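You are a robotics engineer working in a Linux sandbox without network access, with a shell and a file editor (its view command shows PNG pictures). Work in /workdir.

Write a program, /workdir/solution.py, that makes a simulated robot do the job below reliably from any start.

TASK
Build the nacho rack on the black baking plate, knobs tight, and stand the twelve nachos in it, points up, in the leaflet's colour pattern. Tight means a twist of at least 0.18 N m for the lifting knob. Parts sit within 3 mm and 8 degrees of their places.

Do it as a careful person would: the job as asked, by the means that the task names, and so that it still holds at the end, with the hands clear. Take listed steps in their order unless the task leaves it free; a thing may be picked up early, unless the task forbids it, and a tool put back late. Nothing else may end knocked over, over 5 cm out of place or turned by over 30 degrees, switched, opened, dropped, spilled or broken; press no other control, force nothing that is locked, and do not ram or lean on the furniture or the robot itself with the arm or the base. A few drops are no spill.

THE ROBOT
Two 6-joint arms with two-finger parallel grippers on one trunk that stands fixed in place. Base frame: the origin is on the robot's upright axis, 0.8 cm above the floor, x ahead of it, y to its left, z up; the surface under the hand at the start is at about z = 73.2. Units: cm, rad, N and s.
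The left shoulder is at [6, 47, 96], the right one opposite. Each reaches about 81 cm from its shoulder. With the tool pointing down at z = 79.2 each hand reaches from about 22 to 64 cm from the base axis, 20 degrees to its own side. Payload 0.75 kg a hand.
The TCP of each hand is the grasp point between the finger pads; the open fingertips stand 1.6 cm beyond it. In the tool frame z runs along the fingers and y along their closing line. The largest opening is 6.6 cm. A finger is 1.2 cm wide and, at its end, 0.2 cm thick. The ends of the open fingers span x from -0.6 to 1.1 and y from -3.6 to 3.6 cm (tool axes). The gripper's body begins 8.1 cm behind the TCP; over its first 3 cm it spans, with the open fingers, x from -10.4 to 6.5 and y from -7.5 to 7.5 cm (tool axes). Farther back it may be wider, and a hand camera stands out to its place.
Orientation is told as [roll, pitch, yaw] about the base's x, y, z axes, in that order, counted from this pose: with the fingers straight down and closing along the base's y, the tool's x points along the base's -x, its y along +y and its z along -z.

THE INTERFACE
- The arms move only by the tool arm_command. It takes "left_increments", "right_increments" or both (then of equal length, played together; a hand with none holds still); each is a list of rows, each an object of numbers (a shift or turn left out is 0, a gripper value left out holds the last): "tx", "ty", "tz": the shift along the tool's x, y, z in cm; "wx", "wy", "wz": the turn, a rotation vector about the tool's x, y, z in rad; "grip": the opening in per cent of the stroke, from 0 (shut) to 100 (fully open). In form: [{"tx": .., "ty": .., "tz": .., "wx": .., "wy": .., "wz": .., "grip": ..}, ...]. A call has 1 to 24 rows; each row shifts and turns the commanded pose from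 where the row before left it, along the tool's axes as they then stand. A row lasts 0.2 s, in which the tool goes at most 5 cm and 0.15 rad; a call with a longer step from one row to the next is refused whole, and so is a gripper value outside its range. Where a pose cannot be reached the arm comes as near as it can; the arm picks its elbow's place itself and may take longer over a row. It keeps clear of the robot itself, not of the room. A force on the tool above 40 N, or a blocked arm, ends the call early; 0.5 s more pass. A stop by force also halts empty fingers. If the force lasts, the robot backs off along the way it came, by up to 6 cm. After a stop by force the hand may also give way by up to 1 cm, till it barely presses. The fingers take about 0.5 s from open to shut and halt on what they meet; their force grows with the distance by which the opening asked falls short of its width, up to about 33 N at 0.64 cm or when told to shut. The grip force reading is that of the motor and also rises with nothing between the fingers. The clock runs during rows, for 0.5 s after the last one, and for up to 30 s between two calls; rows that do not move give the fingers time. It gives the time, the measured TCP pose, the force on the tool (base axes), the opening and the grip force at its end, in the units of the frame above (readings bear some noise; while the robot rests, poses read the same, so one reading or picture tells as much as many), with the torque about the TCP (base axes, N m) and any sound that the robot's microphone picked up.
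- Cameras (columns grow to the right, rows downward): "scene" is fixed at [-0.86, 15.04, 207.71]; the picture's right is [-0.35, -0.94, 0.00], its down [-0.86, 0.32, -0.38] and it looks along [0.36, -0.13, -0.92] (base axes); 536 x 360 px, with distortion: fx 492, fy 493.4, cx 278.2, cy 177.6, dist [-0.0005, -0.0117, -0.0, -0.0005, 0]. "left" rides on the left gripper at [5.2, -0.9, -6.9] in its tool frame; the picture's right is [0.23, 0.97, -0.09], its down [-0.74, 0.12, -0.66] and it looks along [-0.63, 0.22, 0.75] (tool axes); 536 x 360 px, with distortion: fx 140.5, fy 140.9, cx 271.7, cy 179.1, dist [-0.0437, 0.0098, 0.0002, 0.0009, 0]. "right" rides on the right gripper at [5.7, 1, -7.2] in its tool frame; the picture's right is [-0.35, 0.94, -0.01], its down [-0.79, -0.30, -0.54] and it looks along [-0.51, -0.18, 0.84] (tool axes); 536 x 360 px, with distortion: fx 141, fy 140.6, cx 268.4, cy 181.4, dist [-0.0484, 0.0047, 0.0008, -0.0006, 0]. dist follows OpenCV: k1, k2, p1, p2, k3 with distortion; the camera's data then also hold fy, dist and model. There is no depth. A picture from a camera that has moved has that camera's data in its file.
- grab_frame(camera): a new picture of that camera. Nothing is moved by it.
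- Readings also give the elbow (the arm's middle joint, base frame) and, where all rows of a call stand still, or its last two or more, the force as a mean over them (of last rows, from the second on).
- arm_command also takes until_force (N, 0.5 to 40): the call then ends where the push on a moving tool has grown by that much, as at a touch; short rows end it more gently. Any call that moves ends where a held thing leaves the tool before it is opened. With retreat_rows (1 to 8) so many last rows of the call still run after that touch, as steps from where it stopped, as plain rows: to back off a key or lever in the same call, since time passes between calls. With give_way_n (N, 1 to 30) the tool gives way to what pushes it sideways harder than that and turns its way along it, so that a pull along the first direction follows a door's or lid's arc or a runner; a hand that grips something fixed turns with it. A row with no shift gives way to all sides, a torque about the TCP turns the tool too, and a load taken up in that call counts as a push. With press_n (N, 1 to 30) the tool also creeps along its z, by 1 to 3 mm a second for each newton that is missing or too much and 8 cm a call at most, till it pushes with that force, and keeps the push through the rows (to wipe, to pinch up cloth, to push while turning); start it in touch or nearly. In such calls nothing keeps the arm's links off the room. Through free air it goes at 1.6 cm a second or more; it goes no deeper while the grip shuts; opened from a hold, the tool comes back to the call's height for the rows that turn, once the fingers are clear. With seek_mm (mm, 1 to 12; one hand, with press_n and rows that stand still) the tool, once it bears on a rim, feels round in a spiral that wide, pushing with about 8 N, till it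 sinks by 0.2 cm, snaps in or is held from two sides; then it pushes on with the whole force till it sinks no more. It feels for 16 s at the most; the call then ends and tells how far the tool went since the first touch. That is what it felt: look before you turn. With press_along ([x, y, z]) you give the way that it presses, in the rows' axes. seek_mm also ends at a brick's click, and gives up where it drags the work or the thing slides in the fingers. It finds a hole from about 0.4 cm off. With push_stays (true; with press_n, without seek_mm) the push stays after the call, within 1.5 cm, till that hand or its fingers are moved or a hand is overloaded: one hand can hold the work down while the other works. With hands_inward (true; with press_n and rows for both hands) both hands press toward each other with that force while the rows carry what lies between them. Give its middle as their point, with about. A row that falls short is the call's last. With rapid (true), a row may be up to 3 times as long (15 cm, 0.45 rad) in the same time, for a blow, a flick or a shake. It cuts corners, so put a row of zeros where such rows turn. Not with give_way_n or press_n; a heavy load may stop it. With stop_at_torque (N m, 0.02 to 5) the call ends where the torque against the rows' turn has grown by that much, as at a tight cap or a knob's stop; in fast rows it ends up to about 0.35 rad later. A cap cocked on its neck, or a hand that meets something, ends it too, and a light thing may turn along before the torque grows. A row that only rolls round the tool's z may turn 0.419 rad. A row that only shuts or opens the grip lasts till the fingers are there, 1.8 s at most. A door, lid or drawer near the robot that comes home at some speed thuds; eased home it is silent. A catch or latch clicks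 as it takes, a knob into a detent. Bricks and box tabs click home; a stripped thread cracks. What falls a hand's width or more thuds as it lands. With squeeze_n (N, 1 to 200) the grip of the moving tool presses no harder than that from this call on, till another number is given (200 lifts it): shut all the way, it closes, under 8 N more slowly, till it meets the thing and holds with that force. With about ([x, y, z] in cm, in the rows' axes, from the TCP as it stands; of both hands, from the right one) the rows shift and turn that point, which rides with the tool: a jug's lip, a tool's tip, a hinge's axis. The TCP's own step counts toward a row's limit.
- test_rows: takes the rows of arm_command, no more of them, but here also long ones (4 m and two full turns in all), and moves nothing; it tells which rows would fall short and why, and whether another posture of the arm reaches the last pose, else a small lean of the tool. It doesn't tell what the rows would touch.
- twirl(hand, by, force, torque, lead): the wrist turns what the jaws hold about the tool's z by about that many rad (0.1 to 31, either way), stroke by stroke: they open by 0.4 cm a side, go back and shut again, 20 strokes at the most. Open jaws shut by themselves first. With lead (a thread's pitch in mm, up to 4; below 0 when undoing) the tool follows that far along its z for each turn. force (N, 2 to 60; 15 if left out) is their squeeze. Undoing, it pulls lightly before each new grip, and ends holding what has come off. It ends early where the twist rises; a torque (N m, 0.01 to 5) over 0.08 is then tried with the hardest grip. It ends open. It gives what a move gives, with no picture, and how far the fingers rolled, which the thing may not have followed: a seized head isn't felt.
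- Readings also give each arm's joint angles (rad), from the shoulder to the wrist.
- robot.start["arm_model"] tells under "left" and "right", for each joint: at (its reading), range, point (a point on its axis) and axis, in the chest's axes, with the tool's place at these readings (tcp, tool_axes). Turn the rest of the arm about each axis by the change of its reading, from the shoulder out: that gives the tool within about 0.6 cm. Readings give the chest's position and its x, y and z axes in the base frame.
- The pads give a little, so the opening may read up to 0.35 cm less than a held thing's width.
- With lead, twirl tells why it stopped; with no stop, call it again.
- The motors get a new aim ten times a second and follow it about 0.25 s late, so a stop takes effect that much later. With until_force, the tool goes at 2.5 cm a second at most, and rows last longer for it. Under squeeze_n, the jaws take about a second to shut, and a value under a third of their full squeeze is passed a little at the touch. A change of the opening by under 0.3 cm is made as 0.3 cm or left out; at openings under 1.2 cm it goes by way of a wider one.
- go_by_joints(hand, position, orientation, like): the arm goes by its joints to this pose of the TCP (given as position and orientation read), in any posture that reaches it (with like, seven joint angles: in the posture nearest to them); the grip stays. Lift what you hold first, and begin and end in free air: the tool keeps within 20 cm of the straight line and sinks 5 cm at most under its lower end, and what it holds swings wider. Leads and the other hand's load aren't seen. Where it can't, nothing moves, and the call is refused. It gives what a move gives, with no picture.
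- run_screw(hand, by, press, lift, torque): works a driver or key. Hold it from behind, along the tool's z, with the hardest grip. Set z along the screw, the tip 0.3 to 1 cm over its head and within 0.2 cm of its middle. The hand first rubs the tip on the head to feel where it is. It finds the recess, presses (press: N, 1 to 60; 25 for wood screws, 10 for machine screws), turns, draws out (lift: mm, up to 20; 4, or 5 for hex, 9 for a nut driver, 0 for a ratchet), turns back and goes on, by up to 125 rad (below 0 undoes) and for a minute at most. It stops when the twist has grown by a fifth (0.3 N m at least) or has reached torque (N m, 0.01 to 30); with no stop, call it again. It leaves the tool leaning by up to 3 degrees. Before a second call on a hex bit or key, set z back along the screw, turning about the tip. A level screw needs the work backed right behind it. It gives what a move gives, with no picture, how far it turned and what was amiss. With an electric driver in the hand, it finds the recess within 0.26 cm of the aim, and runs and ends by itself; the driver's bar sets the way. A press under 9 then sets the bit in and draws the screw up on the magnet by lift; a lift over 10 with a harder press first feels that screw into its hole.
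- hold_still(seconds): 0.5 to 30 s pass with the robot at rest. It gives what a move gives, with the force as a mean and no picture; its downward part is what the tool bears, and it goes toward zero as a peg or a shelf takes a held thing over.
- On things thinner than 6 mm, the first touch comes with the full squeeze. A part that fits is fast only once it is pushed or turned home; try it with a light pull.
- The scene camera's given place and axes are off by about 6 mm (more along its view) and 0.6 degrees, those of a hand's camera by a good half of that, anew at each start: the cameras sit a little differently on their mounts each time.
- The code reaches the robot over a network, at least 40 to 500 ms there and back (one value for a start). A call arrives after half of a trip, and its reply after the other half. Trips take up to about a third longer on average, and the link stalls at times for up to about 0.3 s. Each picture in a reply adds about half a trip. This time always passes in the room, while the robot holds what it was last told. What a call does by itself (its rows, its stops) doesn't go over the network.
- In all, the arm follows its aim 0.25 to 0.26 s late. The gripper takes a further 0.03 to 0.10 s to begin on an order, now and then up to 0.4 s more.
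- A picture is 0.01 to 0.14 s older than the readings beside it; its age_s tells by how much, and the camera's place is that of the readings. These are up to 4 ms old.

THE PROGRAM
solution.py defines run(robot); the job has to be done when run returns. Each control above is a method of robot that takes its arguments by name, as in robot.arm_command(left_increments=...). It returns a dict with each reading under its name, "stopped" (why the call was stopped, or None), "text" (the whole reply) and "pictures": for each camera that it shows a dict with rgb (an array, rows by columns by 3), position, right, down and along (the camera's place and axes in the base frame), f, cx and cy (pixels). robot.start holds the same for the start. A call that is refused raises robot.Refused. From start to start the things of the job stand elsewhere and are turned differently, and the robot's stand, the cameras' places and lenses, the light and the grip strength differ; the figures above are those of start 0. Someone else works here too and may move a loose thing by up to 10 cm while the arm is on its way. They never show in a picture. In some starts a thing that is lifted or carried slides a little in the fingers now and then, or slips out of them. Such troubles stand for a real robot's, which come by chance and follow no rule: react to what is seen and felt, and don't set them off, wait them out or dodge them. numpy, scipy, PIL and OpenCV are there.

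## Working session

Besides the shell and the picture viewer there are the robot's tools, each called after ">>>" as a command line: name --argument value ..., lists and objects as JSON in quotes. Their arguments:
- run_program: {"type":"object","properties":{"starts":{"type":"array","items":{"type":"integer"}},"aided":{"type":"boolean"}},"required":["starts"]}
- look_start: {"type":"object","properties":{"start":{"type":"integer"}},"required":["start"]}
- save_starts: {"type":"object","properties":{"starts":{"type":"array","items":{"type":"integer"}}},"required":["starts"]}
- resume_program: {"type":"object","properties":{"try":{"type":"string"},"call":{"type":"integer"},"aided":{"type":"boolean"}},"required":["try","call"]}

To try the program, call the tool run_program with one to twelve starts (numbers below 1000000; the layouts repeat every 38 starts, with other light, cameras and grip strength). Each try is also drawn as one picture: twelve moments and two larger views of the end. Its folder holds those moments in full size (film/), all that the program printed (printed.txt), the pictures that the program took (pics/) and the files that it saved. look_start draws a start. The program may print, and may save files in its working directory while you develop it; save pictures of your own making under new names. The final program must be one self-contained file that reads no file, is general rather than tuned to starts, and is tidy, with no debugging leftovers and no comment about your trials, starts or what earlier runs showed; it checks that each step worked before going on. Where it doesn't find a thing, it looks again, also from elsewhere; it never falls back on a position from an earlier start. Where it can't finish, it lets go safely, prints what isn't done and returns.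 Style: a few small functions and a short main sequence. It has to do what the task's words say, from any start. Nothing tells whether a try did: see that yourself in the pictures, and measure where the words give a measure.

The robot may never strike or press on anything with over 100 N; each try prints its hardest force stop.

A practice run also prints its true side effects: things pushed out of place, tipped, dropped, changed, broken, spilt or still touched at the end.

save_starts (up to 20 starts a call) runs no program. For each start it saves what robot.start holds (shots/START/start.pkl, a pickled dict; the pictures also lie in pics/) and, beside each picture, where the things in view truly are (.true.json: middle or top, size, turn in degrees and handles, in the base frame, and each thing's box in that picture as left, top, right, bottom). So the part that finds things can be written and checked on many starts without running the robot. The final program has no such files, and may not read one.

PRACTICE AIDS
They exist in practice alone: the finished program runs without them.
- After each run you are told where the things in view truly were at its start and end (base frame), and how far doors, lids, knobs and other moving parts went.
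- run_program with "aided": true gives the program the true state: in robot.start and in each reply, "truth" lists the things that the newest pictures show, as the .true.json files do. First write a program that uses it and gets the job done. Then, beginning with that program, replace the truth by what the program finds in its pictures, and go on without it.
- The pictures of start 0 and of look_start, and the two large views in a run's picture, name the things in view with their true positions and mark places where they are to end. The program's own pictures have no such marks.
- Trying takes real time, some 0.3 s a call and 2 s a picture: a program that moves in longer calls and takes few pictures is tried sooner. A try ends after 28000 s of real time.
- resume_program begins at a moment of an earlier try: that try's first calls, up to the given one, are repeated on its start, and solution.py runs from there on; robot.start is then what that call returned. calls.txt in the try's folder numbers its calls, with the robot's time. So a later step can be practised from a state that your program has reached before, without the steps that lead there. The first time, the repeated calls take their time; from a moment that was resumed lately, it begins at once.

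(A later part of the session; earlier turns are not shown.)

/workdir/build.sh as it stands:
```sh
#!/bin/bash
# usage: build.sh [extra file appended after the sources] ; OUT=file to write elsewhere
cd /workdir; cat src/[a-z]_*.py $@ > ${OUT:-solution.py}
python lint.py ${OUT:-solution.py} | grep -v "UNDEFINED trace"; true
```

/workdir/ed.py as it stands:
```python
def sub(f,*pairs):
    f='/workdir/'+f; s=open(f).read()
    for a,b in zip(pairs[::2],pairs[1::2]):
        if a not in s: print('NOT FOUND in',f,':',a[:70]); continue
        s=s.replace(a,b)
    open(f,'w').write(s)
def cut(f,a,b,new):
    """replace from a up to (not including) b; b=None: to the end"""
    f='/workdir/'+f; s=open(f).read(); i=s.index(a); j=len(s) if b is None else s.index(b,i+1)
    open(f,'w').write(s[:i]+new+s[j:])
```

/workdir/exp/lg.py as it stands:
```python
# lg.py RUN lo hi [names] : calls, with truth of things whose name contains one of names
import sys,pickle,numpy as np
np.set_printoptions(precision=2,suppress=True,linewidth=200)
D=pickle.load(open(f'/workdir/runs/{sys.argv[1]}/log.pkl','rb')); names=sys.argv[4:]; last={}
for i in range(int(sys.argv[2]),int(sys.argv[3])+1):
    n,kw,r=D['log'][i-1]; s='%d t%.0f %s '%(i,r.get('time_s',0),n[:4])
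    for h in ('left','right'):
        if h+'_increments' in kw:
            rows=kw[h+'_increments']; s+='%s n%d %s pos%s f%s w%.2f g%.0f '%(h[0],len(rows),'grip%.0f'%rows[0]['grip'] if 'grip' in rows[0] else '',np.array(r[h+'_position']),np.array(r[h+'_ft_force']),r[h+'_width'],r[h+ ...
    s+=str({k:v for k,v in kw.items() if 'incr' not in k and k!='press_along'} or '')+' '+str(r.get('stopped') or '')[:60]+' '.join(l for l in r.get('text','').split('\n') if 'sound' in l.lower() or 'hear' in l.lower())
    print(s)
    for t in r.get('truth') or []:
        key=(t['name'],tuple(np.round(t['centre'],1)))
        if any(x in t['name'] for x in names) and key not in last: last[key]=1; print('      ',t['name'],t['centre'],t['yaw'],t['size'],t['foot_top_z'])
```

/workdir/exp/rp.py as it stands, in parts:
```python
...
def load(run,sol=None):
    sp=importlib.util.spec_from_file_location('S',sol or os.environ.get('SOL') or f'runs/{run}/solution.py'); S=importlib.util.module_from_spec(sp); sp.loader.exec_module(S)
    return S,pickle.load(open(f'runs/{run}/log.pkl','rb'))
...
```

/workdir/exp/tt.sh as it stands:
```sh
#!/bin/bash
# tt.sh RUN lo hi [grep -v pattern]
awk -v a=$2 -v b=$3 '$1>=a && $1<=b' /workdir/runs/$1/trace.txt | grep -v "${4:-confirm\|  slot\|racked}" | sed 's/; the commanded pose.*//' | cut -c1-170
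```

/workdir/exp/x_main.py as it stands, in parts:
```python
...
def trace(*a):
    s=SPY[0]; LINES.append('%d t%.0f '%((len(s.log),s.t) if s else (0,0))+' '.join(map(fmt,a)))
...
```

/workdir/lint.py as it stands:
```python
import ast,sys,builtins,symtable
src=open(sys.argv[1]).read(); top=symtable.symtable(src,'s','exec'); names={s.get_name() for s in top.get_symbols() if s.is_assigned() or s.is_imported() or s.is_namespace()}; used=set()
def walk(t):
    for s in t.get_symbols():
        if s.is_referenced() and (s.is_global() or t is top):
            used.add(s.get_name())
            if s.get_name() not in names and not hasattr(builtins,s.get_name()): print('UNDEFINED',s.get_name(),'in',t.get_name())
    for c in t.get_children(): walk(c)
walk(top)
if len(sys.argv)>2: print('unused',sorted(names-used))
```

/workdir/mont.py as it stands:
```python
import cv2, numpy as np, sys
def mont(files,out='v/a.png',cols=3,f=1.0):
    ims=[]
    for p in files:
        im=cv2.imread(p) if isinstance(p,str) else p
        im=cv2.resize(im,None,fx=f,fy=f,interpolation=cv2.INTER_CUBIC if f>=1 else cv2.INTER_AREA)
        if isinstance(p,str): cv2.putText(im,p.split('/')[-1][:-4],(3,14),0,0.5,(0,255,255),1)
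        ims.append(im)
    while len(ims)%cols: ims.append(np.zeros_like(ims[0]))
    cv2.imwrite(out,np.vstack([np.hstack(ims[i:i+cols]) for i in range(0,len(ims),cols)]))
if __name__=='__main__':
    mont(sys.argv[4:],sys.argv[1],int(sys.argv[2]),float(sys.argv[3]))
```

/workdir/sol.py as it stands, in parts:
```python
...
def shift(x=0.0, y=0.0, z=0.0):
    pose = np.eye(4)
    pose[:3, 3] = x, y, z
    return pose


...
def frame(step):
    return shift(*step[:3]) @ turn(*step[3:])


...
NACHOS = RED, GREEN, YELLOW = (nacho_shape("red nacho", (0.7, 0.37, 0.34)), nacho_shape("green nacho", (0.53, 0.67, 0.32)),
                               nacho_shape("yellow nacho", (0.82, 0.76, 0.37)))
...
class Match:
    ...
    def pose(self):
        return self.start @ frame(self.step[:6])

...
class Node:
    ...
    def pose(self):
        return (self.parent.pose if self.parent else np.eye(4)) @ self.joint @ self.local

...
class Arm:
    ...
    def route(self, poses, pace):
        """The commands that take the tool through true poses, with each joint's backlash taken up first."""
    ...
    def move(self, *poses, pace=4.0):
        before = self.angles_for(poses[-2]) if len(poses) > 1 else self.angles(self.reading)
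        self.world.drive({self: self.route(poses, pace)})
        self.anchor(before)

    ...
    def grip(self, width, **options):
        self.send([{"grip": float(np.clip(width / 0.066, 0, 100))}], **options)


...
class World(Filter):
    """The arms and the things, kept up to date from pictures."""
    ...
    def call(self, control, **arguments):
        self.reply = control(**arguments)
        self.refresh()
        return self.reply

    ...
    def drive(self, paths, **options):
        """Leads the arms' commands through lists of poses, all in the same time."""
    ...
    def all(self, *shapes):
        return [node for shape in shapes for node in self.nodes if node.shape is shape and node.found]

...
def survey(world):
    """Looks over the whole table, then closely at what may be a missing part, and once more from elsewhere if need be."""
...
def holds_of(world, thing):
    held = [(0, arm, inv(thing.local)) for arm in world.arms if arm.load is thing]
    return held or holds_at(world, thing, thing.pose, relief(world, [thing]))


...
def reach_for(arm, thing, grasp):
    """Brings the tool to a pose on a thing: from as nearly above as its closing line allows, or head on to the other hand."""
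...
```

```bash
cd /workdir; python exp/chk.py 032 | cut -c1-260; grep "CARRY\|TROUBLE\|SLIDE\|slid\|FOUND\|STRAY\|STRAIGHT\|!! .*\(force\|ound\)" runs/032_start48/trace.txt | awk '$1>480' | cut -c1-150 | head -50
```

```text
032_start7 The rack is built and loaded. calls 1085 t 1486 cpu 50 | nachos 12/12 off 0.23 0.08 z -0.1..-0.1 tilt [90, 90, 90]
     finds 3 226 the rail is not where it was 
032_start9 Not done: a knob is not in its place; a red nacho is not in its place; a green nacho is no
     finds 15 379 no knob can be brought to its place; 427 no knob can be brought to its place; 473 no knob can be brought to its place; 519 no knob can be brought to its place; 565 no knob can be brought to its place; 611 no knob can be brought to its place .
032_start17 The rack is built and loaded. calls 1201 t 1372 cpu 52 | nachos 9/9 off 0.25 0.13 z -0.1..-0.1 tilt [90, 90, 90]
     finds 3 468 the plate is not where it was 
032_start23 The rack is built and loaded. calls 1167 t 1319 cpu 43 | nachos 9/9 off 0.22 0.12 z -0.1..-0.1 tilt [90, 90, 90]
     finds 2  
032_start24 The rack is built and loaded. calls 1091 t 1348 cpu 46 | nachos 9/9 off 0.21 0.08 z -0.1..-0.1 tilt [90, 90, 90]
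     finds 3  
032_start32 The rack is built and loaded. calls 1015 t 1604 cpu 50 | nachos 9/9 off 0.17 0.15 z -0.1..-0.1 tilt [90, 90, 90]
     finds 3 385 no knob can be brought to its place 
032_start35 The rack is built and loaded. calls 1092 t 1626 cpu 43 | nachos 12/12 off 0.20 0.15 z -0.1..-0.1 tilt [90, 90, 90]
     finds 3 902 the green nacho does not go into its place 
032_start48 EXC Cap() calls 1946 t 2603 cpu 219 | nachos 8/8 off 0.12 0.10 z -0.1..-0.1 tilt [90, 90, 90]
     finds 15 1047 the yellow nacho is not in the left hand; 1161 the green nacho is not in the left hand; 1348 no yellow nacho can be brought to its place; 1458 no yellow nacho can be brought to its place; 1566 no yellow nacho can be brought to its place; 167
556 t625 CARRY knob [56.94 -33.33 74.69] to [40.87 -8.93 77.55] right 0.14 [-0.00 -0.00 2.33] [0.00 0.00 -1.00]
717 t822 CARRY red nacho [53.17 -25.74 74.82] to [46.65 5.39 75.98] right 1.65 [-0.27 0.00 3.44] [0.50 0.00 -0.87]
770 t876 SLIDE [60.01 -23.69 74.69] [58.51 -23.69 74.69] 0.00 0.28 [-0.84 0.50 0.22 0.33 0.48 0.87 -0.13 -0.19 -0.26 0.00 -0.97 3.27]
780 t888 slid [9.10 2.00 6.20] [-0.09 0.07 -0.10 -1.71 -1.69 -1.21]
782 t891 slid to [0.05 -0.16 -0.00 0.00 0.00 1.44]
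782 t891 CARRY green nacho [61.37 -27.87 75.15] to [45.88 -0.02 75.98] right 0.75 [-0.09 0.00 3.42] [0.34 0.00 -0.94]
811 t919 CARRY yellow nacho [52.45 31.74 75.15] to [45.25 -5.43 75.98] left 1.64 [0.73 0.00 3.10] [-0.50 0.00 -0.87]
842 t959 CARRY green nacho [58.20 -26.94 75.15] to [41.71 -5.02 75.98] right 0.20 [-0.00 0.00 3.23] [0.00 0.00 -1.00]
873 t993 CARRY yellow nacho [53.00 25.09 75.15] to [43.06 5.80 75.98] left 0.24 [-0.00 0.00 3.23] [0.00 0.00 -1.00]
905 t1026 CARRY red nacho [56.22 -19.57 75.15] to [42.36 0.38 75.98] right 0.35 [0.09 0.00 3.35] [0.17 0.00 -0.98]
934 t1056 CARRY green nacho [56.68 25.38 75.15] to [39.60 6.29 75.98] left 0.24 [-0.00 0.00 3.23] [0.00 0.00 -1.00]
965 t1088 CARRY yellow nacho [59.88 32.29 75.15] to [38.23 -4.60 75.98] left 0.57 [0.09 0.00 3.35] [0.17 0.00 -0.98]
1006 t1127 CARRY red nacho [59.81 -20.50 75.15] to [38.92 0.78 75.98] right 0.60 [0.09 0.00 3.35] [0.17 0.00 -0.98]
1034 t1158 CARRY yellow nacho [56.11 32.05 75.15] to [36.18 6.76 75.98] left 0.25 [-0.00 0.00 3.23] [0.00 0.00 -1.00]
1047 t1173 !! stopped in row 1 (left hand): the force on the tool passed its limit at 277 N (the readings are from after the stop); the commanded pose
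1047 t1173 TROUBLE the yellow nacho is not in the left hand
1095 t1238 FOUND (1 2 4 2 2 4 4 3) 0.92 0
1107 t1265 STRAY yellow nacho False
1119 t1292 STRAY yellow nacho ([59.93 25.63 77.40] [0.00 0.00 1.00])
1119 t1292 CARRY yellow nacho [59.93 25.63 75.37] to [36.05 6.63 75.95] left 0.35 [0.00 -0.00 3.23] [-0.00 0.00 -1.00]
1149 t1322 CARRY green nacho [59.92 25.62 75.12] to [35.36 1.22 75.95] left 0.34 [-0.00 0.00 3.23] [0.00 0.00 -1.00]
1161 t1334 TROUBLE the green nacho is not in the left hand
1209 t1399 FOUND (1 2 4 2 2 4 3 3) 0.92 0
1220 t1424 STRAY green nacho ([36.05 6.64 77.99] [0.00 0.00 1.00])
1232 t1449 STRAY yellow nacho False
1244 t1472 STRAY yellow nacho False
1270 t1509 FOUND (1 2 4 2 2 4 3 3) 0.92 0
1281 t1540 STRAY green nacho ([36.06 6.65 77.97] [0.00 0.00 1.00])
1293 t1568 STRAY yellow nacho False
1293 t1568 CARRY green nacho [36.06 6.65 75.94] to [35.39 1.23 75.94] left 0.20 [-0.00 0.00 3.23] [0.00 0.00 -1.00]
1321 t1596 CARRY red nacho [63.15 -21.40 75.10] to [34.69 -4.21 75.94] right 1.30 [-0.09 0.00 3.42] [0.34 0.00 -0.94]
1348 t1626 TROUBLE no yellow nacho can be brought to its place
1396 t1691 FOUND (1 2 4 2 2 4 4 3) 0.92 0
1408 t1718 STRAY yellow nacho False
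1420 t1741 STRAY yellow nacho False
1446 t1777 FOUND (1 2 4 2 2 4 4 3) 0.93 0
1458 t1809 STRAY yellow nacho False
1458 t1809 TROUBLE no yellow nacho can be brought to its place
1504 t1870 FOUND (1 2 4 2 2 4 4 3) 0.93 0
1516 t1897 STRAY yellow nacho False
1528 t1920 STRAY yellow nacho False
1554 t1956 FOUND (1 2 4 2 2 4 4 3) 0.93 0
1566 t1988 STRAY yellow nacho False
1566 t1988 TROUBLE no yellow nacho can be brought to its place
1612 t2050 FOUND (1 2 4 2 2 4 4 3) 0.93 0
1624 t2076 STRAY yellow nacho False
1636 t2099 STRAY yellow nacho False
1662 t2136 FOUND (1 2 4 2 2 4 4 3) 0.93 0
1674 t2166 STRAY yellow nacho False
1674 t2166 TROUBLE no yellow nacho can be brought to its place
```

```bash
cd /workdir && exp/tt.sh 032_start48 1034 1047 | cut -c1-140; python exp/lg.py 032_start48 1035 1050 corn | cut -c1-170 | grep -v "77.9\]"; python - <<'E'
import pickle
L=pickle.load(open('/workdir/runs/032_start48/log.pkl','rb'))['log']; print(L[1046][2]['text'][:900])
E
RAW=1 python exp/rp.py 032_start48 1038 1041
```

```text
1034 t1158   see red nacho None
1034 t1158   see plate (396 0.40 0.78 3.97)
1034 t1158 left 0.00 [-0.00 0.00 -0.00 0.00 0.00 -0.00]
1034 t1158 CARRY yellow nacho [56.11 32.05 75.15] to [36.18 6.76 75.98] left 0.25 [-0.00 0.00 3.23] [0.00 0.00 -1.00]
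1038 t1166   see yellow nacho None
1038 t1166   see board (50 0.56 0.96 1.42)
1038 t1166 close 3.84 0.25 [0.17 -0.17 0.00 0.10 -0.33 0.26] [-2.10 0.80 2.00]
1039 t1167 close 2.18 0.14 [0.10 0.09 0.00 1.28 -0.21 -0.10] [-4.40 1.40 1.60]
1041 t1168   see yellow nacho None
1041 t1168   see board (46 0.51 0.98 1.39)
1041 t1168 close 1.24 0.11 [0.08 0.07 0.00 1.47 -0.33 -0.29] [-5.10 1.50 0.40]
1042 t1169 close 0.83 0.08 [0.00 0.07 0.00 1.57 -0.37 -0.30] [-6.10 2.90 2.10]
1043 t1170 close 0.62 0.13 [-0.10 -0.07 -0.00 1.17 -0.31 -0.01] [-3.50 0.80 2.20]
1044 t1171 close 0.39 0.27 [-0.15 -0.22 -0.00 0.77 -0.08 0.04] [-0.20 -0.20 2.30]
1045 t1171 close 0.18 0.18 [-0.10 -0.15 -0.00 1.00 -0.31 -0.02] [0.60 0.10 1.60]
1046 t1172 close -0.06 0.12 [-0.00 0.12 0.00 1.51 -0.49 0.09] [1.50 -0.50 2.00]
1047 t1173 !! stopped in row 1 (left hand): the force on the tool passed its limit at 277 N (the readings are from after the stop)
1047 t1173 grip 5.09 [-0.25 -0.00 5.83 0.00 1.00 0.00]
1047 t1173 TROUBLE the yellow nacho is not in the left hand
1035 t1163 arm_ r n16  pos[ 33.96 -36.12  96.48] f[-0.5  0.6  1.9] w2.20 g0  
       corn nacho [55.8, 32.4, 77.2] -87.0 [4.7, 4.1, 0.2] [75.1, 79.2]
1036 t1164 arm_ l n1 grip33 pos[33.82 36.13 97.  ] f[-0.2 -0.4  2.4] w2.20 g0  
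1037 t1166 arm_ l n11  pos[56.01 32.51 82.15] f[-2.1  0.8  2. ] w2.20 g0  
1038 t0 grab {'camera': 'left'} 
1039 t1167 arm_ l n2  pos[55.75 32.43 80.48] f[-4.4  1.4  1.6] w2.20 g0  
1040 t1168 arm_ l n1  pos[55.75 32.4  79.53] f[-5.1  1.5  0.4] w2.20 g0  
1041 t0 grab {'camera': 'left'} 
1042 t1169 arm_ l n1  pos[55.78 32.33 79.12] f[-6.1  2.9  2.1] w2.20 g0  
1043 t1170 arm_ l n1  pos[55.93 32.23 78.91] f[-3.5  0.8  2.2] w2.20 g0  
1044 t1171 arm_ l n1  pos[56.08 32.19 78.68] f[-0.2 -0.2  2.3] w2.20 g0  
1045 t1171 arm_ l n1  pos[56.01 32.24 78.47] f[0.6 0.1 1.6] w2.20 g0  
1046 t1172 arm_ l n1  pos[55.73 32.32 78.23] f[ 1.5 -0.5  2. ] w2.20 g0  
1047 t1173 arm_ l n1 grip0 pos[59.34 32.94 84.6 ] f[ 0.2 -0.6 -1.8] w5.09 g0 {'squeeze_n': 200} stopped in row 1 (left hand): the force on the tool passed iheard: thud
       corn nacho [77.9, 5.0, 75.1] 18.0 [4.7, 4.1, 0.2] [75.0, 75.2]
1048 t1174 arm_ r n1 grip33 pos[ 33.95 -36.16  96.4 ] f[ 1.4 -0.2  1.1] w2.20 g0  
1049 t1175 arm_ l n1 grip77 pos[59.42 33.1  84.63] f[ 1.7 -0.5 -2.7] w5.09 g0  
1050 t1177 arm_ l n11  pos[61.13 34.16 99.2 ] f[ 1.   0.2 -3.4] w5.09 g0  
time_s: 1173.0
left_position: [59.34, 32.94, 84.6]
left_orientation: [0.128, -0.01, -1.518]
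left_ft_force: [0.2, -0.6, -1.8]
left_mean force: [4.6, -0.94, 4.29]
left_moment: [-0.1, 0.02, 0.0]
left_width: 5.09
left_gripper_force: 0.1
left_joint angles: [0.269, 0.728, 0.0, 1.183, -0.033, 1.107, -1.236]
left_elbow: [29.51, 40.5, 114.39]
right_position: [33.95, -36.16, 96.4]
right_orientation: [0.026, 0.01, 1.025]
right_ft_force: [1.0, 0.3, 0.0]
right_mean force: [-0.16, 0.05, 2.05]
right_moment: [-0.07, 0.12, 0.0]
right_width: 2.2
right_gripper_force: 0.1
right_joint angles: [0.36, -0.122, 0.0, 2.039, 0.014, 1.251, -0.67]
right_elbow: [8.11, -46.19, 126.49]
left joints allow a turn about the tool's z of: [1.745, -4.189]
chest position: [0.02, 0.01, 96.0]
chest axes: [[1.0, 0.0, 0.0], [0.0, 1.0, 0.0], [0.0, 0.0, 1.0]]
heard: thud
stops so far: 1, the hardest at 277 N
stopped in row 1 (left h
```

View /workdir/v/a.png

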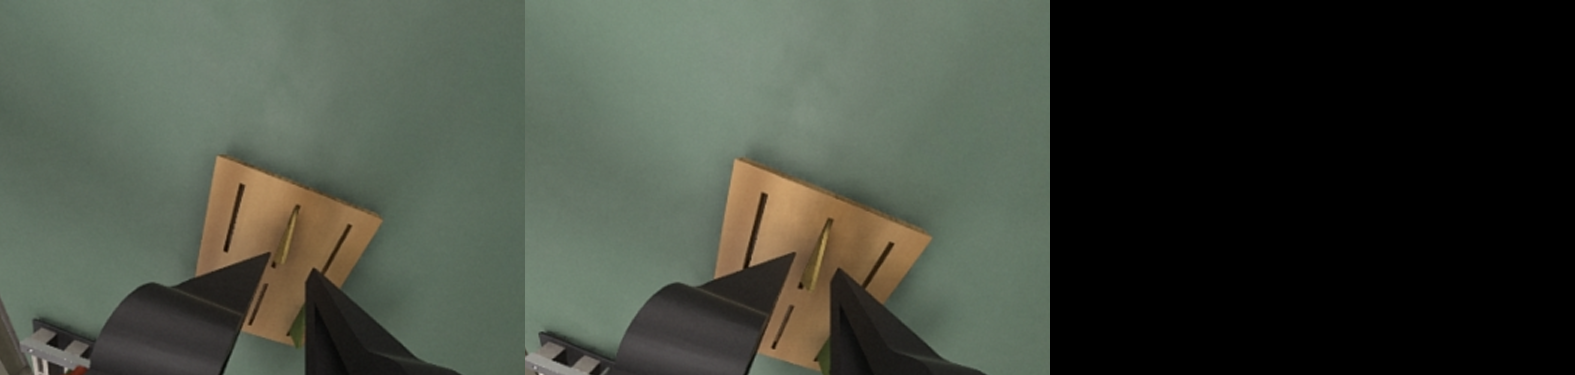

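```bash
cd /workdir && cat > exp/grips.py <<'E'
# anomalies at nacho grips: hand displacement, width, duration
import pickle,glob,numpy as np,sys
for d in sorted(sum([glob.glob(f'/workdir/runs/{a}*') for a in sys.argv[1:]],[])):
    try: L=pickle.load(open(d+'/log.pkl','rb'))['log']
    except: continue
    R=[]; prev=None
    for i,(n,k,r) in enumerate(L):
        if 'left_position' not in r: continue
        for h in('left','right'):
            rows=k.get(h+'_increments')
            if rows and rows[0].get('grip',99)<5 and prev and 2.05<prev[h+'_width']<2.35 and (r[h+'_width']<.3 or r['stopped']):
                R.append((np.linalg.norm(np.subtract(r[h+'_position'],prev[h+'_position'])),r[h+'_width'],r[h+'_gripper_force'],r['time_s']-prev['time_s'],i+1))
        prev=r
    R=np.array(R)
    if len(R): print(d[14:],len(R),'move',np.sort(R[:,0])[-2:].round(2),'w',np.percentile(R[:,1],(0,50,100)).round(2),'F',np.median(R[:,2]),'dt',np.median(R[:,3]).round(1))
E
python exp/grips.py 019 024 032
```

```text
024_start0 12 move [0.19 0.21] w [0.12 0.12 0.12] F 32.9 dt 1.2
024_start11 12 move [0.18 0.19] w [0.13 0.13 0.13] F 32.95 dt 1.4
024_start21 15 move [0.14 0.21] w [0.13 0.13 0.13] F 21.9 dt 1.1
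024_start5 12 move [0.08 0.11] w [0.11 0.11 0.11] F 33.05 dt 1.0
024_start52 12 move [0.08 0.1 ] w [0.13 0.14 0.14] F 33.0 dt 1.0
024_start7 13 move [0.14 0.24] w [0.11 0.11 0.11] F 33.0 dt 1.2
032_start17 12 move [0.18 0.21] w [0.13 0.13 0.13] F 21.95 dt 1.0
032_start23 12 move [0.14 0.21] w [0.13 0.13 0.14] F 32.849999999999994 dt 1.0
032_start24 13 move [0.17 0.23] w [0.13 0.13 0.13] F 33.0 dt 1.0
032_start32 12 move [0.13 0.22] w [0.13 0.13 0.13] F 33.05 dt 1.4
032_start35 12 move [0.18 0.19] w [0.12 0.12 0.12] F 32.0 dt 1.3
032_start48 14 move [0.16 7.35] w [0.   0.11 5.09] F 24.0 dt 1.0
032_start7 11 move [0.11 0.13] w [0.1  0.11 0.11] F 33.2 dt 1.2
```

```bash
cd /workdir && cat > exp/x_shut.py <<'E'


def job(robot):
    W=World(robot); survey(W); rng=np.random.default_rng(1); used=[]; base={}; stat=collections.Counter()
    def setup(arm):
        ways=[(h[0],n,h[2]) for n in W.all(*NACHOS) if n not in used and n.fitted for h in holds_of(W,n) if h[1] is arm]
        if not ways: base.pop(arm,None); return
        _,n,g=min(ways,key=cost_of); used.append(n); arm.grip(2.2,squeeze_n=200); reach_for(arm,n,g); base[arm]=n.pose@g
    for arm in W.arms: setup(arm)
    for k in range(240):
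        mode='AAB'[k%3]
        if not base: break
        W.drive({a:a.route([base[a]@frame(rng.uniform(-1,1,6)*(.15,.2,.15,.03,.02,.01))],2)[-2:] for a in base})
        rows=[{'grip':0}] if mode=='A' else [{'grip':5},{'grip':0}]
        r=W.call(robot.arm_command,**{a.name+'_increments':rows for a in base}); stat[mode]+=len(base)
        trace(mode,[a.width for a in base],[r[a.name+'_gripper_force'] for a in base])
        bad=[a for a in base if not .08<a.width<.2]
        if r['stopped'] or bad: print(k,mode,[a.width for a in base],(r['stopped'] or '')[:90])
        W.call(robot.arm_command,**{a.name+'_increments':[{'grip':33}] for a in base})
        if r['stopped']:
            for a in base: a.command=a.reading
        for a in bad: a.move(shift(z=5)@a.tool.pose); setup(a)
    print(stat)
E
./build.sh exp/x_main.py exp/x_shut.py
```

```text
(no output)
```

>>> run_program --starts '[48,10]' --aided true

```text
start 48: the program ran to its end; ended at 993 s after 793 calls; force stops 0; side effects: none; picture: runs/033_start48/film.png
truly, at the start (base frame, cm): baking plate middle [52.4, 2.7, 76.7], turned -89.0 degrees; slotted rail middle [36.4, 12.9, 75.4], turned -86.0 degrees; slotted rail middle [36.3, -17.2, 75.4], turned -97.0 degrees; slotted rail middle [63.5, 1.9, 75.4], turned -89.0 degrees; slotted rail middle [42.7, -9.0, 75.4], turned -83.0 degrees; clamp bar middle [41.5, 33.8, 75.0], turned 76.0 degrees; clamp bar middle [40.8, -33.4, 75.0], turned -78.0 degrees; spinach nacho middle [60.3, 26.0, 77.2], turned 94.0 degrees; spinach nacho middle [56.6, 25.7, 77.2], turned 94.0 degrees; spinach nacho middle [59.1, -26.6, 77.2], turned -105.0 degrees; spinach nacho middle [62.6, -27.6, 77.2], turned -105.0 degrees; beetroot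 nacho middle [53.2, -25.5, 76.7], turned -114.0 degrees; beetroot nacho middle [64.5, -21.3, 77.2], turned -105.0 degrees; beetroot nacho middle [57.4, -19.1, 77.2], turned -105.0 degrees; beetroot nacho middle [61.0, -20.2, 77.2], turned 73.0 degrees; corn nacho middle [56.1, 32.4, 77.2], turned -87.0 degrees
truly, at the end (base frame, cm): baking plate middle [52.4, 2.7, 76.7], turned -89.0 degrees; slotted rail middle [36.4, 12.9, 75.4], turned -86.0 degrees; slotted rail middle [36.3, -17.2, 75.4], turned -97.0 degrees; slotted rail middle [63.5, 1.9, 75.4], turned -89.0 degrees; slotted rail middle [42.7, -9.0, 75.4], turned -83.0 degrees; clamp bar middle [41.5, 33.8, 75.0], turned 76.0 degrees; clamp bar middle [40.8, -33.4, 75.0], turned -78.0 degrees; spinach nacho middle [60.5, 24.6, 77.2], turned 93.0 degrees; spinach nacho middle [56.8, 24.6, 77.2], turned 93.0 degrees; spinach nacho middle [59.6, -25.8, 77.2], turned -106.0 degrees; spinach nacho middle [60.7, -33.2, 74.8], turned 56.0 degrees; beetroot nacho middle [51.2, -24.8, 74.8], turned -106.0 degrees; beetroot nacho middle [69.5, -23.4, 74.8], turned 10.0 degrees; beetroot nacho middle [47.9, -12.3, 74.8], turned 175.0 degrees; beetroot nacho middle [62.0, -18.4, 76.1], turned 112.0 degrees; corn nacho middle [56.0, 31.3, 77.2], turned -87.0 degrees
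Counter({'A': 320, 'B': 160})
calls 793 t 993 cpu 16

start 10: the program ran to its end; ended at 1002 s after 807 calls; force stops 0; side effects: none; picture: runs/033_start10/film.png
truly, at the start (base frame, cm): baking plate middle [52.4, 2.7, 76.7], turned -89.0 degrees; slotted rail middle [36.4, 12.9, 75.4], turned -86.0 degrees; slotted rail middle [36.3, -17.2, 75.4], turned -97.0 degrees; slotted rail middle [63.5, 1.9, 75.4], turned -89.0 degrees; slotted rail middle [42.7, -9.0, 75.4], turned -83.0 degrees; clamp bar middle [41.5, 33.8, 75.0], turned 76.0 degrees; clamp bar middle [40.8, -33.4, 75.0], turned -78.0 degrees; spinach nacho middle [60.3, 26.0, 77.2], turned 94.0 degrees; spinach nacho middle [56.6, 25.7, 77.2], turned 94.0 degrees; spinach nacho middle [59.1, -26.6, 77.2], turned -105.0 degrees; spinach nacho middle [62.6, -27.6, 77.2], turned -105.0 degrees; beetroot nacho middle [53.2, -25.4, 76.7], turned -114.0 degrees; beetroot nacho middle [64.5, -21.2, 77.2], turned -105.0 degrees; beetroot nacho middle [57.4, -19.1, 77.2], turned -105.0 degrees; beetroot nacho middle [61.0, -20.2, 77.2], turned 73.0 degrees; corn nacho middle [56.1, 32.4, 77.2], turned -87.0 degrees
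truly, at the end (base frame, cm): baking plate middle [52.4, 2.7, 76.7], turned -89.0 degrees; slotted rail middle [36.4, 12.9, 75.4], turned -86.0 degrees; slotted rail middle [36.3, -17.2, 75.4], turned -97.0 degrees; slotted rail middle [63.5, 1.9, 75.4], turned -89.0 degrees; slotted rail middle [42.7, -9.0, 75.4], turned -83.0 degrees; clamp bar middle [41.5, 33.8, 75.0], turned 76.0 degrees; spinach nacho middle [60.6, 24.3, 77.2], turned 98.0 degrees; spinach nacho middle [57.3, 23.7, 77.2], turned 98.0 degrees; spinach nacho middle [59.7, -25.7, 77.2], turned -106.0 degrees; spinach nacho middle [63.3, -26.9, 77.2], turned -105.0 degrees; beetroot nacho middle [48.9, -23.8, 74.8], turned -99.0 degrees; beetroot nacho middle [65.5, -20.3, 77.2], turned -106.0 degrees; beetroot nacho middle [64.7, -14.7, 74.8], turned -130.0 degrees; beetroot nacho middle [61.7, -19.4, 77.2], turned 74.0 degrees; corn nacho middle [56.3, 30.6, 77.2], turned -82.0 degrees; corn nacho middle [59.9, 31.0, 77.2], turned -82.0 degrees
157 A [0.0, 0.1] 
Counter({'A': 320, 'B': 160})
calls 807 t 1002 cpu 17
```

```bash
cd /workdir && cat > exp/jumps.py <<'E'
# jumps.py RUN : calls in which a nacho/knob/rail jumps or something is heard
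import pickle,sys,numpy as np
for run in sys.argv[1:]:
    L=pickle.load(open(f'/workdir/runs/{run}/log.pkl','rb'))['log']; prev=None; n0=0
    for i,(n,k,r) in enumerate(L):
        T=r.get('truth') or []
        if n!='grab_frame' and prev and [t['name'] for t in T]==[t['name'] for t in prev]:
            hands=[np.array(r[h+'_position']) for h in('left','right') if r[h+'_gripper_force']>5]
            J=[(a['name'][:4],a['centre'],b['centre'],b['tilt']) for a,b in zip(prev,T) if 'nacho' in a['name'] and (abs(a['centre'][2]-b['centre'][2])>.5 or abs(a['tilt']-b['tilt'])>12) and not any(np.linalg.norm(h-b['centre'])<3 for h in hands)]
            if (J or r.get('heard')) and n0<14: n0+=1; print(run,i+1,{h[0]:(len(v),v[0].get('grip')) for h,v in k.items() if 'incr' in h},r['left_width'],r['right_width'],r.get('heard'),J)
        prev=T
E
python exp/jumps.py 033_start48 033_start10 | cut -c1-250
```

```text
033_start48 93 {'l': (1, 0), 'r': (1, 0)} 0.11 0.11 None [('beet', [53.2, -25.5, 76.7], [51.6, -25.0, 75.4], 19), ('corn', [55.8, 32.3, 77.2], [56.4, 32.4, 77.2], 82)]
033_start48 96 {'l': (1, 0), 'r': (1, 0)} 0.11 0.11 None [('beet', [51.6, -25.0, 75.4], [51.7, -25.0, 74.8], 0)]
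033_start48 102 {'l': (1, 0), 'r': (1, 0)} 0.11 0.11 None [('beet', [57.3, -19.0, 77.2], [58.1, -19.4, 77.2], 82), ('beet', [60.8, -20.1, 77.2], [61.7, -20.4, 77.2], 98)]
033_start48 108 {'l': (2, 5), 'r': (2, 5)} 0.11 0.11 None [('spin', [60.7, 26.1, 77.2], [60.1, 25.9, 77.2], 82)]
033_start48 120 {'l': (1, 0), 'r': (1, 0)} 0.11 0.11 None [('corn', [56.4, 32.4, 77.2], [55.7, 32.2, 77.2], 98)]
033_start48 123 {'l': (1, 0), 'r': (1, 0)} 0.11 0.11 None [('corn', [55.7, 32.2, 77.2], [56.6, 32.2, 77.2], 82)]
033_start48 126 {'l': (2, 5), 'r': (2, 5)} 0.11 0.11 None [('corn', [56.6, 32.2, 77.2], [56.0, 32.2, 77.2], 98)]
033_start48 129 {'l': (1, 0), 'r': (1, 0)} 0.11 0.11 None [('beet', [60.8, -20.2, 77.2], [61.5, -20.4, 77.2], 98)]
033_start48 132 {'l': (1, 0), 'r': (1, 0)} 0.11 0.11 None [('beet', [65.1, -21.4, 77.2], [64.0, -21.2, 77.2], 98), ('beet', [58.0, -19.2, 77.2], [56.9, -19.2, 77.2], 98)]
033_start48 135 {'l': (2, 5), 'r': (2, 5)} 0.11 0.11 None [('beet', [64.0, -21.2, 77.2], [64.9, -21.5, 77.2], 82), ('beet', [56.9, -19.2, 77.2], [57.8, -19.4, 77.2], 82)]
033_start48 138 {'l': (1, 0), 'r': (1, 0)} 0.11 0.11 None [('beet', [64.9, -21.5, 77.2], [64.2, -21.4, 77.2], 98), ('beet', [57.8, -19.4, 77.2], [57.2, -19.1, 77.2], 98), ('beet', [61.4, -20.3, 77.2], [60.7, -20.2, 77.2], 82)]
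033_start48 141 {'l': (1, 0), 'r': (1, 0)} 0.11 0.11 None [('beet', [57.2, -19.1, 77.2], [57.9, -19.5, 77.2], 82), ('beet', [60.7, -20.2, 77.2], [61.5, -20.4, 77.2], 98), ('corn', [56.2, 32.3, 77.2], [55.6, 32.1, 77.2], 98)]
033_start48 144 {'l': (2, 5), 'r': (2, 5)} 0.11 0.11 None [('corn', [55.6, 32.1, 77.2], [56.5, 32.1, 77.2], 83)]
033_start48 147 {'l': (1, 0), 'r': (1, 0)} 0.11 0.11 None [('spin', [57.0, 25.6, 77.2], [56.5, 25.6, 77.2], 82)]
033_start10 83 {'l': (1, 0), 'r': (1, 0)} 0.1 0.12 None [('spin', [63.2, -27.7, 77.2], [62.6, -27.6, 77.2], 98), ('beet', [65.3, -21.4, 77.2], [64.7, -21.3, 77.2], 98), ('beet', [61.7, -20.4, 77.2], [61.2, -20.2, 77.2], 82)]
033_start10 92 {'l': (1, 0), 'r': (1, 0)} 0.1 0.1 None [('beet', [53.2, -25.4, 76.7], [51.5, -24.9, 74.8], 0)]
033_start10 95 {'l': (1, 0), 'r': (1, 0)} 0.1 0.12 None [('beet', [64.4, -21.0, 77.2], [65.0, -21.2, 77.2], 82), ('beet', [60.8, -20.1, 77.2], [61.4, -20.3, 77.2], 98)]
033_start10 98 {'l': (2, 5), 'r': (2, 5)} 0.1 0.1 None [('spin', [56.3, 25.6, 77.2], [57.0, 25.7, 77.2], 98), ('spin', [63.1, -27.6, 77.2], [62.4, -27.5, 77.2], 98), ('beet', [65.0, -21.2, 77.2], [64.4, -21.1, 77.2], 97), ('beet', [57.9, -19.3, 77.2]
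033_start10 101 {'l': (1, 0), 'r': (1, 0)} 0.1 0.1 None [('beet', [64.4, -21.1, 77.2], [65.3, -21.5, 77.2], 82), ('beet', [60.8, -20.1, 77.2], [61.7, -20.4, 77.2], 98)]
033_start10 104 {'l': (1, 0), 'r': (1, 0)} 0.1 0.1 None [('beet', [65.3, -21.5, 77.2], [64.4, -21.4, 77.2], 98)]
033_start10 107 {'l': (2, 5), 'r': (2, 5)} 0.1 0.1 None [('corn', [56.6, 32.3, 77.2], [56.2, 32.2, 77.2], 98)]
033_start10 110 {'l': (1, 0), 'r': (1, 0)} 0.1 0.1 None [('beet', [64.4, -21.4, 77.2], [65.0, -21.5, 77.2], 82)]
033_start10 113 {'l': (1, 0), 'r': (1, 0)} 0.1 0.12 None [('spin', [63.1, -27.7, 77.2], [62.4, -27.7, 77.2], 97)]
033_start10 116 {'l': (2, 5), 'r': (2, 5)} 0.1 0.1 None [('spin', [56.5, 25.6, 77.2], [57.3, 25.7, 77.2], 98), ('corn', [56.1, 32.2, 77.2], [56.7, 32.3, 77.2], 82)]
033_start10 119 {'l': (1, 0), 'r': (1, 0)} 0.1 0.1 None [('corn', [56.7, 32.3, 77.2], [55.9, 32.0, 77.2], 98)]
033_start10 128 {'l': (1, 0), 'r': (1, 0)} 0.1 0.1 None [('spin', [62.3, -27.6, 77.2], [63.1, -27.5, 77.2], 82)]
033_start10 131 {'l': (1, 0), 'r': (1, 0)} 0.1 0.1 None [('spin', [60.0, 25.8, 77.2], [60.6, 25.9, 77.2], 98), ('spin', [56.3, 25.6, 77.2], [56.9, 25.6, 77.2], 98), ('spin', [63.1, -27.5, 77.2], [62.4, -27.6, 77.2], 98)]
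033_start10 134 {'l': (2, 5), 'r': (2, 5)} 0.1 0.1 None [('spin', [60.6, 25.9, 77.2], [60.0, 25.7, 77.2], 82)]
```

View /workdir/runs/033_start48/film.png

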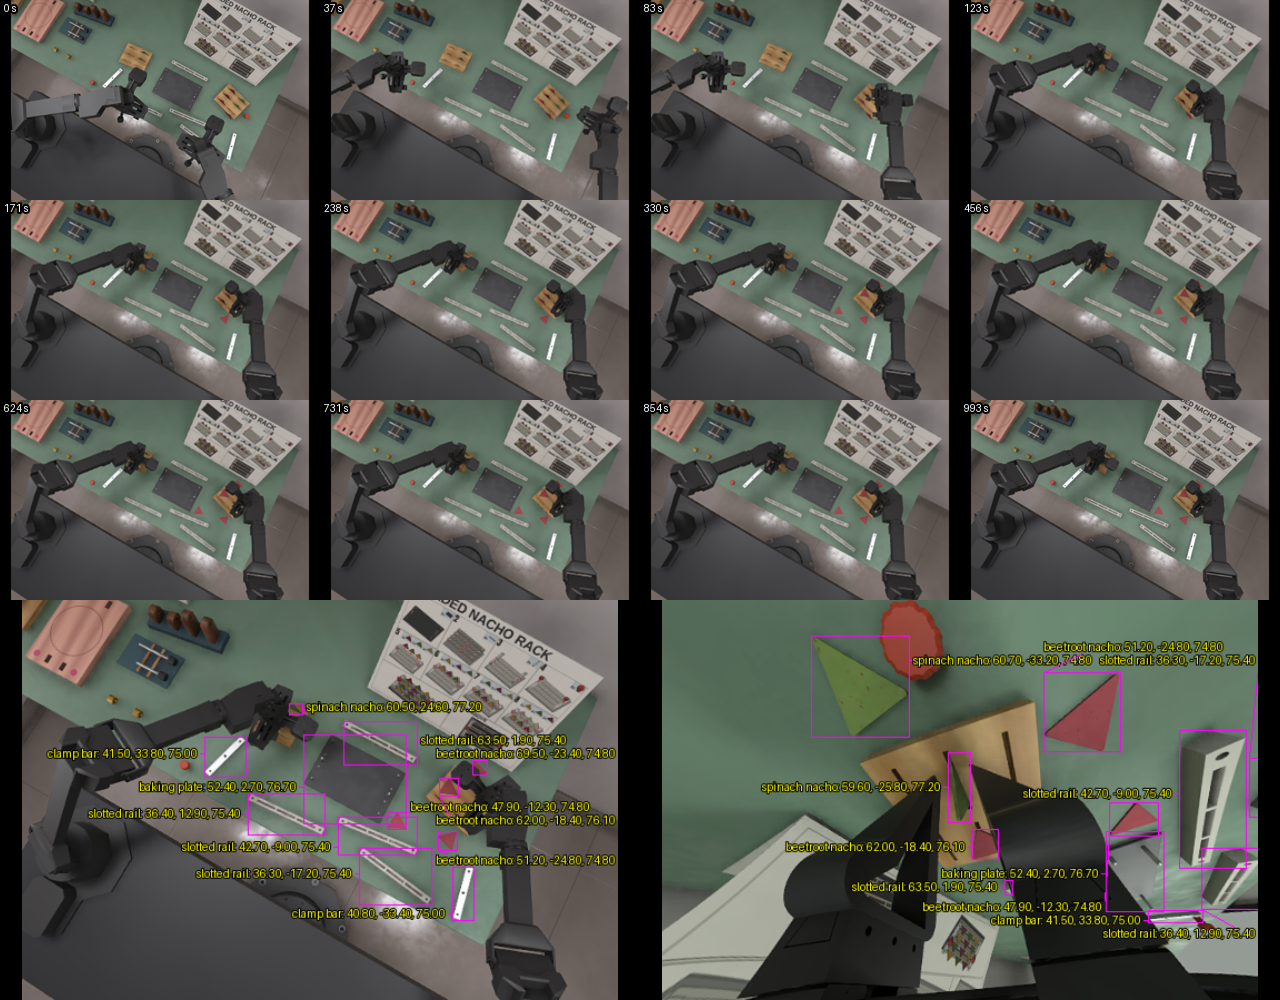

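```bash
cd /workdir && sed -i "s/ or abs(a\['tilt'\]-b\['tilt'\])>12/ or abs(a['tilt']-b['tilt'])>22/" exp/jumps.py && python exp/jumps.py 033_start48 033_start10 | cut -c1-250; cat > /tmp/j.py <<'E'
import pickle,sys,numpy as np,collections
for run in sys.argv[1:]:
    L=pickle.load(open(f'/workdir/runs/{run}/log.pkl','rb'))['log']; S=collections.defaultdict(list)
    for i,(n,k,r) in enumerate(L):
        rows=k.get('left_increments') or k.get('right_increments')
        if i>70 and rows and rows[-1].get('grip',99)<3 and L[i-1][0]!='grab_frame':
            p=L[i-1][2]; N=[(a,b) for a,b in zip(p['truth'],r['truth']) if 'nacho' in a['name'] and a['tilt']>70]
            S[(len(rows),round(rows[0]['grip']),rows[-1]['grip'],k.get('squeeze_n'))].append((np.mean([abs(a['tilt']-b['tilt'])>5 for a,b in N]),r['time_s']-p['time_s'],r['left_gripper_force'],r['left_width'],max(np.linalg.norm(np.subtract(r[h+'_position'],p[h+'_position'])) for h in('left','right'))))
    for m,v in S.items(): print(run,m,len(v),np.mean(v,0).round(3),np.sort(np.array(v)[:,-1])[-3:].round(2))
E
python /tmp/j.py 033_start48 033_start10
```

```text
033_start48 93 {'l': (1, 0), 'r': (1, 0)} 0.11 0.11 None [('beet', [53.2, -25.5, 76.7], [51.6, -25.0, 75.4], 19)]
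033_start48 96 {'l': (1, 0), 'r': (1, 0)} 0.11 0.11 None [('beet', [51.6, -25.0, 75.4], [51.7, -25.0, 74.8], 0)]
033_start48 228 {'l': (1, 0), 'r': (1, 0)} 0.11 0.11 None [('spin', [62.8, -27.5, 77.2], [60.7, -33.2, 74.8], 1), ('beet', [64.7, -21.4, 77.2], [69.5, -23.4, 74.8], 180), ('beet', [57.6, -19.1, 77.2], [47.9, -12.3, 74.8], 0), ('beet', [61.4, -20.3, 7
033_start10 92 {'l': (1, 0), 'r': (1, 0)} 0.1 0.1 None [('beet', [53.2, -25.4, 76.7], [51.5, -24.9, 74.8], 0)]
033_start10 188 {'l': (2, 5), 'r': (2, 5)} 0.1 0.12 None [('beet', [57.3, -19.1, 77.2], [64.6, -15.2, 74.8], 0), ('beet', [60.9, -20.1, 77.2], [62.6, -19.8, 77.6], 117)]
033_start10 200 {'l': (1, 0), 'r': (1, 0)} 0.1 0.1 None [('beet', [62.0, -19.6, 77.6], [61.5, -19.4, 77.2], 85)]
033_start48 (1, 0, 0, None) 160 [ 0.264  0.97  23.966  0.11   0.074] [0.33 0.35 0.49]
033_start48 (2, 5, 0, None) 80 [ 0.322  1.218 23.976  0.11   0.083] [0.26 0.28 0.33]
033_start10 (1, 0, 0, None) 160 [ 0.323  0.986 31.919  0.104  0.079] [0.22 0.22 0.38]
033_start10 (2, 5, 0, None) 80 [ 0.32   1.22  32.027  0.101  0.1  ] [0.2  0.22 0.44]
```

```bash
cd /workdir && python - <<'E'
from ed import *
sub('exp/x_shut.py',"range(240)","range(154)","mode='AAB'[k%3]","mode='ACDEFGH'[k%7]",
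"rows=[{'grip':0}] if mode=='A' else [{'grip':5},{'grip':0}]",
"""rows={'F':[{'grip':w/.066} for w in(1.3,.98,.66,.34,.34,0)],'G':[{'grip':float(w/.066),'tz':.0001} for w in np.linspace(1.2,0,10)],'H':[{'grip':w/.066} for w in(.72,.72,.4,.4,.07)]}.get(mode,[{'grip':0}])""",
"**{a.name+'_increments':rows for a in base}); stat","squeeze_n={'C':3,'D':7,'E':20}.get(mode,200),**{a.name+'_increments':rows for a in base}); stat",".08<a.width<.2",".08<a.width")
E
./build.sh exp/x_main.py exp/x_shut.py
```

```text
(no output)
```

>>> run_program --starts '[48,10]' --aided true

```text
start 48: the program ran to its end; ended at 853 s after 537 calls; force stops 0; side effects: none; picture: runs/034_start48/film.png
truly, at the start (base frame, cm): baking plate middle [52.4, 2.7, 76.7], turned -89.0 degrees; slotted rail middle [36.4, 12.9, 75.4], turned -86.0 degrees; slotted rail middle [36.3, -17.2, 75.4], turned -97.0 degrees; slotted rail middle [63.5, 1.9, 75.4], turned -89.0 degrees; slotted rail middle [42.7, -9.0, 75.4], turned -83.0 degrees; clamp bar middle [41.5, 33.8, 75.0], turned 76.0 degrees; clamp bar middle [40.8, -33.4, 75.0], turned -78.0 degrees; spinach nacho middle [60.3, 26.0, 77.2], turned 94.0 degrees; spinach nacho middle [56.6, 25.7, 77.2], turned 94.0 degrees; spinach nacho middle [59.1, -26.6, 77.2], turned -105.0 degrees; spinach nacho middle [62.6, -27.6, 77.2], turned -105.0 degrees; beetroot nacho middle [53.2, -25.5, 76.7], turned -114.0 degrees; beetroot nacho middle [64.5, -21.3, 77.2], turned -105.0 degrees; beetroot nacho middle [57.4, -19.1, 77.2], turned -105.0 degrees; beetroot nacho middle [61.0, -20.2, 77.2], turned 73.0 degrees; corn nacho middle [56.1, 32.4, 77.2], turned -87.0 degrees
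truly, at the end (base frame, cm): baking plate middle [52.4, 2.7, 76.7], turned -89.0 degrees; slotted rail middle [36.4, 12.9, 75.4], turned -86.0 degrees; slotted rail middle [36.3, -17.2, 75.4], turned -97.0 degrees; slotted rail middle [63.5, 1.9, 75.4], turned -89.0 degrees; slotted rail middle [42.7, -9.0, 75.4], turned -83.0 degrees; clamp bar middle [41.5, 33.8, 75.0], turned 76.0 degrees; clamp bar middle [40.8, -33.4, 75.0], turned -78.0 degrees; spinach nacho middle [60.3, 25.6, 77.2], turned 94.0 degrees; spinach nacho middle [56.9, 25.2, 77.2], turned 94.0 degrees; spinach nacho middle [59.4, -26.2, 77.2], turned -107.0 degrees; spinach nacho middle [62.8, -27.2, 77.2], turned -106.0 degrees; beetroot nacho middle [53.0, -25.4, 76.7], turned -110.0 degrees; beetroot nacho middle [64.9, -20.9, 77.2], turned -106.0 degrees; beetroot nacho middle [57.7, -19.0, 77.2], turned -107.0 degrees; beetroot nacho middle [61.2, -20.2, 77.2], turned 74.0 degrees; corn nacho middle [56.1, 31.9, 77.2], turned -86.0 degrees
Counter({'A': 44, 'C': 44, 'D': 44, 'E': 44, 'F': 44, 'G': 44, 'H': 44})
calls 537 t 853 cpu 15

start 10: the program ran to its end; ended at 872 s after 535 calls; force stops 0; side effects: none; picture: runs/034_start10/film.png
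truly, at the start (base frame, cm): baking plate middle [52.4, 2.7, 76.7], turned -89.0 degrees; slotted rail middle [36.4, 12.9, 75.4], turned -86.0 degrees; slotted rail middle [36.3, -17.2, 75.4], turned -97.0 degrees; slotted rail middle [63.5, 1.9, 75.4], turned -89.0 degrees; slotted rail middle [42.7, -9.0, 75.4], turned -83.0 degrees; clamp bar middle [41.5, 33.8, 75.0], turned 76.0 degrees; clamp bar middle [40.8, -33.4, 75.0], turned -78.0 degrees; spinach nacho middle [60.3, 26.0, 77.2], turned 94.0 degrees; spinach nacho middle [56.6, 25.7, 77.2], turned 94.0 degrees; spinach nacho middle [59.1, -26.6, 77.2], turned -105.0 degrees; spinach nacho middle [62.6, -27.6, 77.2], turned -105.0 degrees; beetroot nacho middle [53.2, -25.4, 76.7], turned -114.0 degrees; beetroot nacho middle [64.5, -21.2, 77.2], turned -105.0 degrees; beetroot nacho middle [57.4, -19.1, 77.2], turned -105.0 degrees; beetroot nacho middle [61.0, -20.2, 77.2], turned 73.0 degrees; corn nacho middle [56.1, 32.4, 77.2], turned -87.0 degrees
truly, at the end (base frame, cm): baking plate middle [52.4, 2.7, 76.7], turned -89.0 degrees; slotted rail middle [36.4, 12.9, 75.4], turned -86.0 degrees; slotted rail middle [36.3, -17.2, 75.4], turned -97.0 degrees; slotted rail middle [63.5, 1.9, 75.4], turned -89.0 degrees; slotted rail middle [42.7, -9.0, 75.4], turned -83.0 degrees; clamp bar middle [41.5, 33.8, 75.0], turned 76.0 degrees; spinach nacho middle [60.6, 26.1, 77.2], turned 96.0 degrees; spinach nacho middle [57.0, 25.7, 77.2], turned 96.0 degrees; spinach nacho middle [59.1, -26.1, 77.2], turned -107.0 degrees; spinach nacho middle [62.7, -27.1, 77.2], turned -107.0 degrees; beetroot nacho middle [50.5, -24.6, 74.8], turned -109.0 degrees; beetroot nacho middle [64.6, -20.8, 77.2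], turned -106.0 degrees; beetroot nacho middle [57.5, -18.8, 77.2], turned -107.0 degrees; beetroot nacho middle [61.0, -19.9, 77.2], turned 73.0 degrees; corn nacho middle [56.3, 32.1, 77.2], turned -84.0 degrees; corn nacho middle [60.2, 32.8, 77.2], turned -84.0 degrees
Counter({'A': 44, 'C': 44, 'D': 44, 'E': 44, 'F': 44, 'G': 44, 'H': 44})
calls 535 t 872 cpu 15
```

```bash
cd /workdir && python exp/jumps.py 034_start48 034_start10 | cut -c1-200; python /tmp/j.py 034_start48 034_start10
```

```text
034_start10 90 {'l': (10, 18.18181818181818), 'r': (10, 18.18181818181818)} 0.19 0.19 None [('beet', [53.2, -25.4, 76.7], [50.5, -24.6, 74.8], 180)]
034_start48 (1, 0, 0, 200) 22 [ 0.348  0.964 23.891  0.11   0.071] [0.1  0.12 0.37]
034_start48 (1, 0, 0, 3) 22 [0.278 1.855 3.314 0.19  0.098] [0.18 0.18 0.21]
034_start48 (1, 0, 0, 7) 22 [0.374 2.341 8.695 0.148 0.117] [0.21 0.24 0.28]
034_start48 (1, 0, 0, 20) 22 [ 0.354  1.291 23.982  0.11   0.095] [0.17 0.18 0.21]
034_start48 (6, 20, 0.0, 200) 22 [ 0.404  2.014 24.041  0.11   0.117] [0.21 0.26 0.35]
034_start48 (10, 18, 0.0, 200) 22 [ 0.434  5.291 20.236  0.125  0.154] [0.23 0.24 0.37]
034_start48 (5, 11, 1.0606060606060606, 200) 22 [ 0.404  2.195 24.009  0.11   0.108] [0.17 0.19 0.24]
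034_start10 (1, 0, 0, 200) 22 [ 0.333  0.955 32.032  0.101  0.075] [0.13 0.17 0.3 ]
034_start10 (1, 0, 0, 3) 22 [ 0.298  1.918 22.114  0.131  0.139] [0.25 0.26 0.31]
034_start10 (1, 0, 0, 7) 22 [ 0.328  2.177 13.673  0.154  0.126] [0.24 0.25 0.34]
034_start10 (1, 0, 0, 20) 22 [ 0.288  1.841 24.95   0.111  0.11 ] [0.19 0.23 0.35]
034_start10 (6, 20, 0.0, 200) 22 [ 0.313  2.059 31.955  0.1    0.142] [0.23 0.24 0.4 ]
034_start10 (10, 18, 0.0, 200) 22 [ 0.288  6.214 23.168  0.129  0.14 ] [0.28 0.29 0.35]
034_start10 (5, 11, 1.0606060606060606, 200) 22 [ 0.333  2.155 31.977  0.1    0.163] [0.32 0.34 0.36]
```

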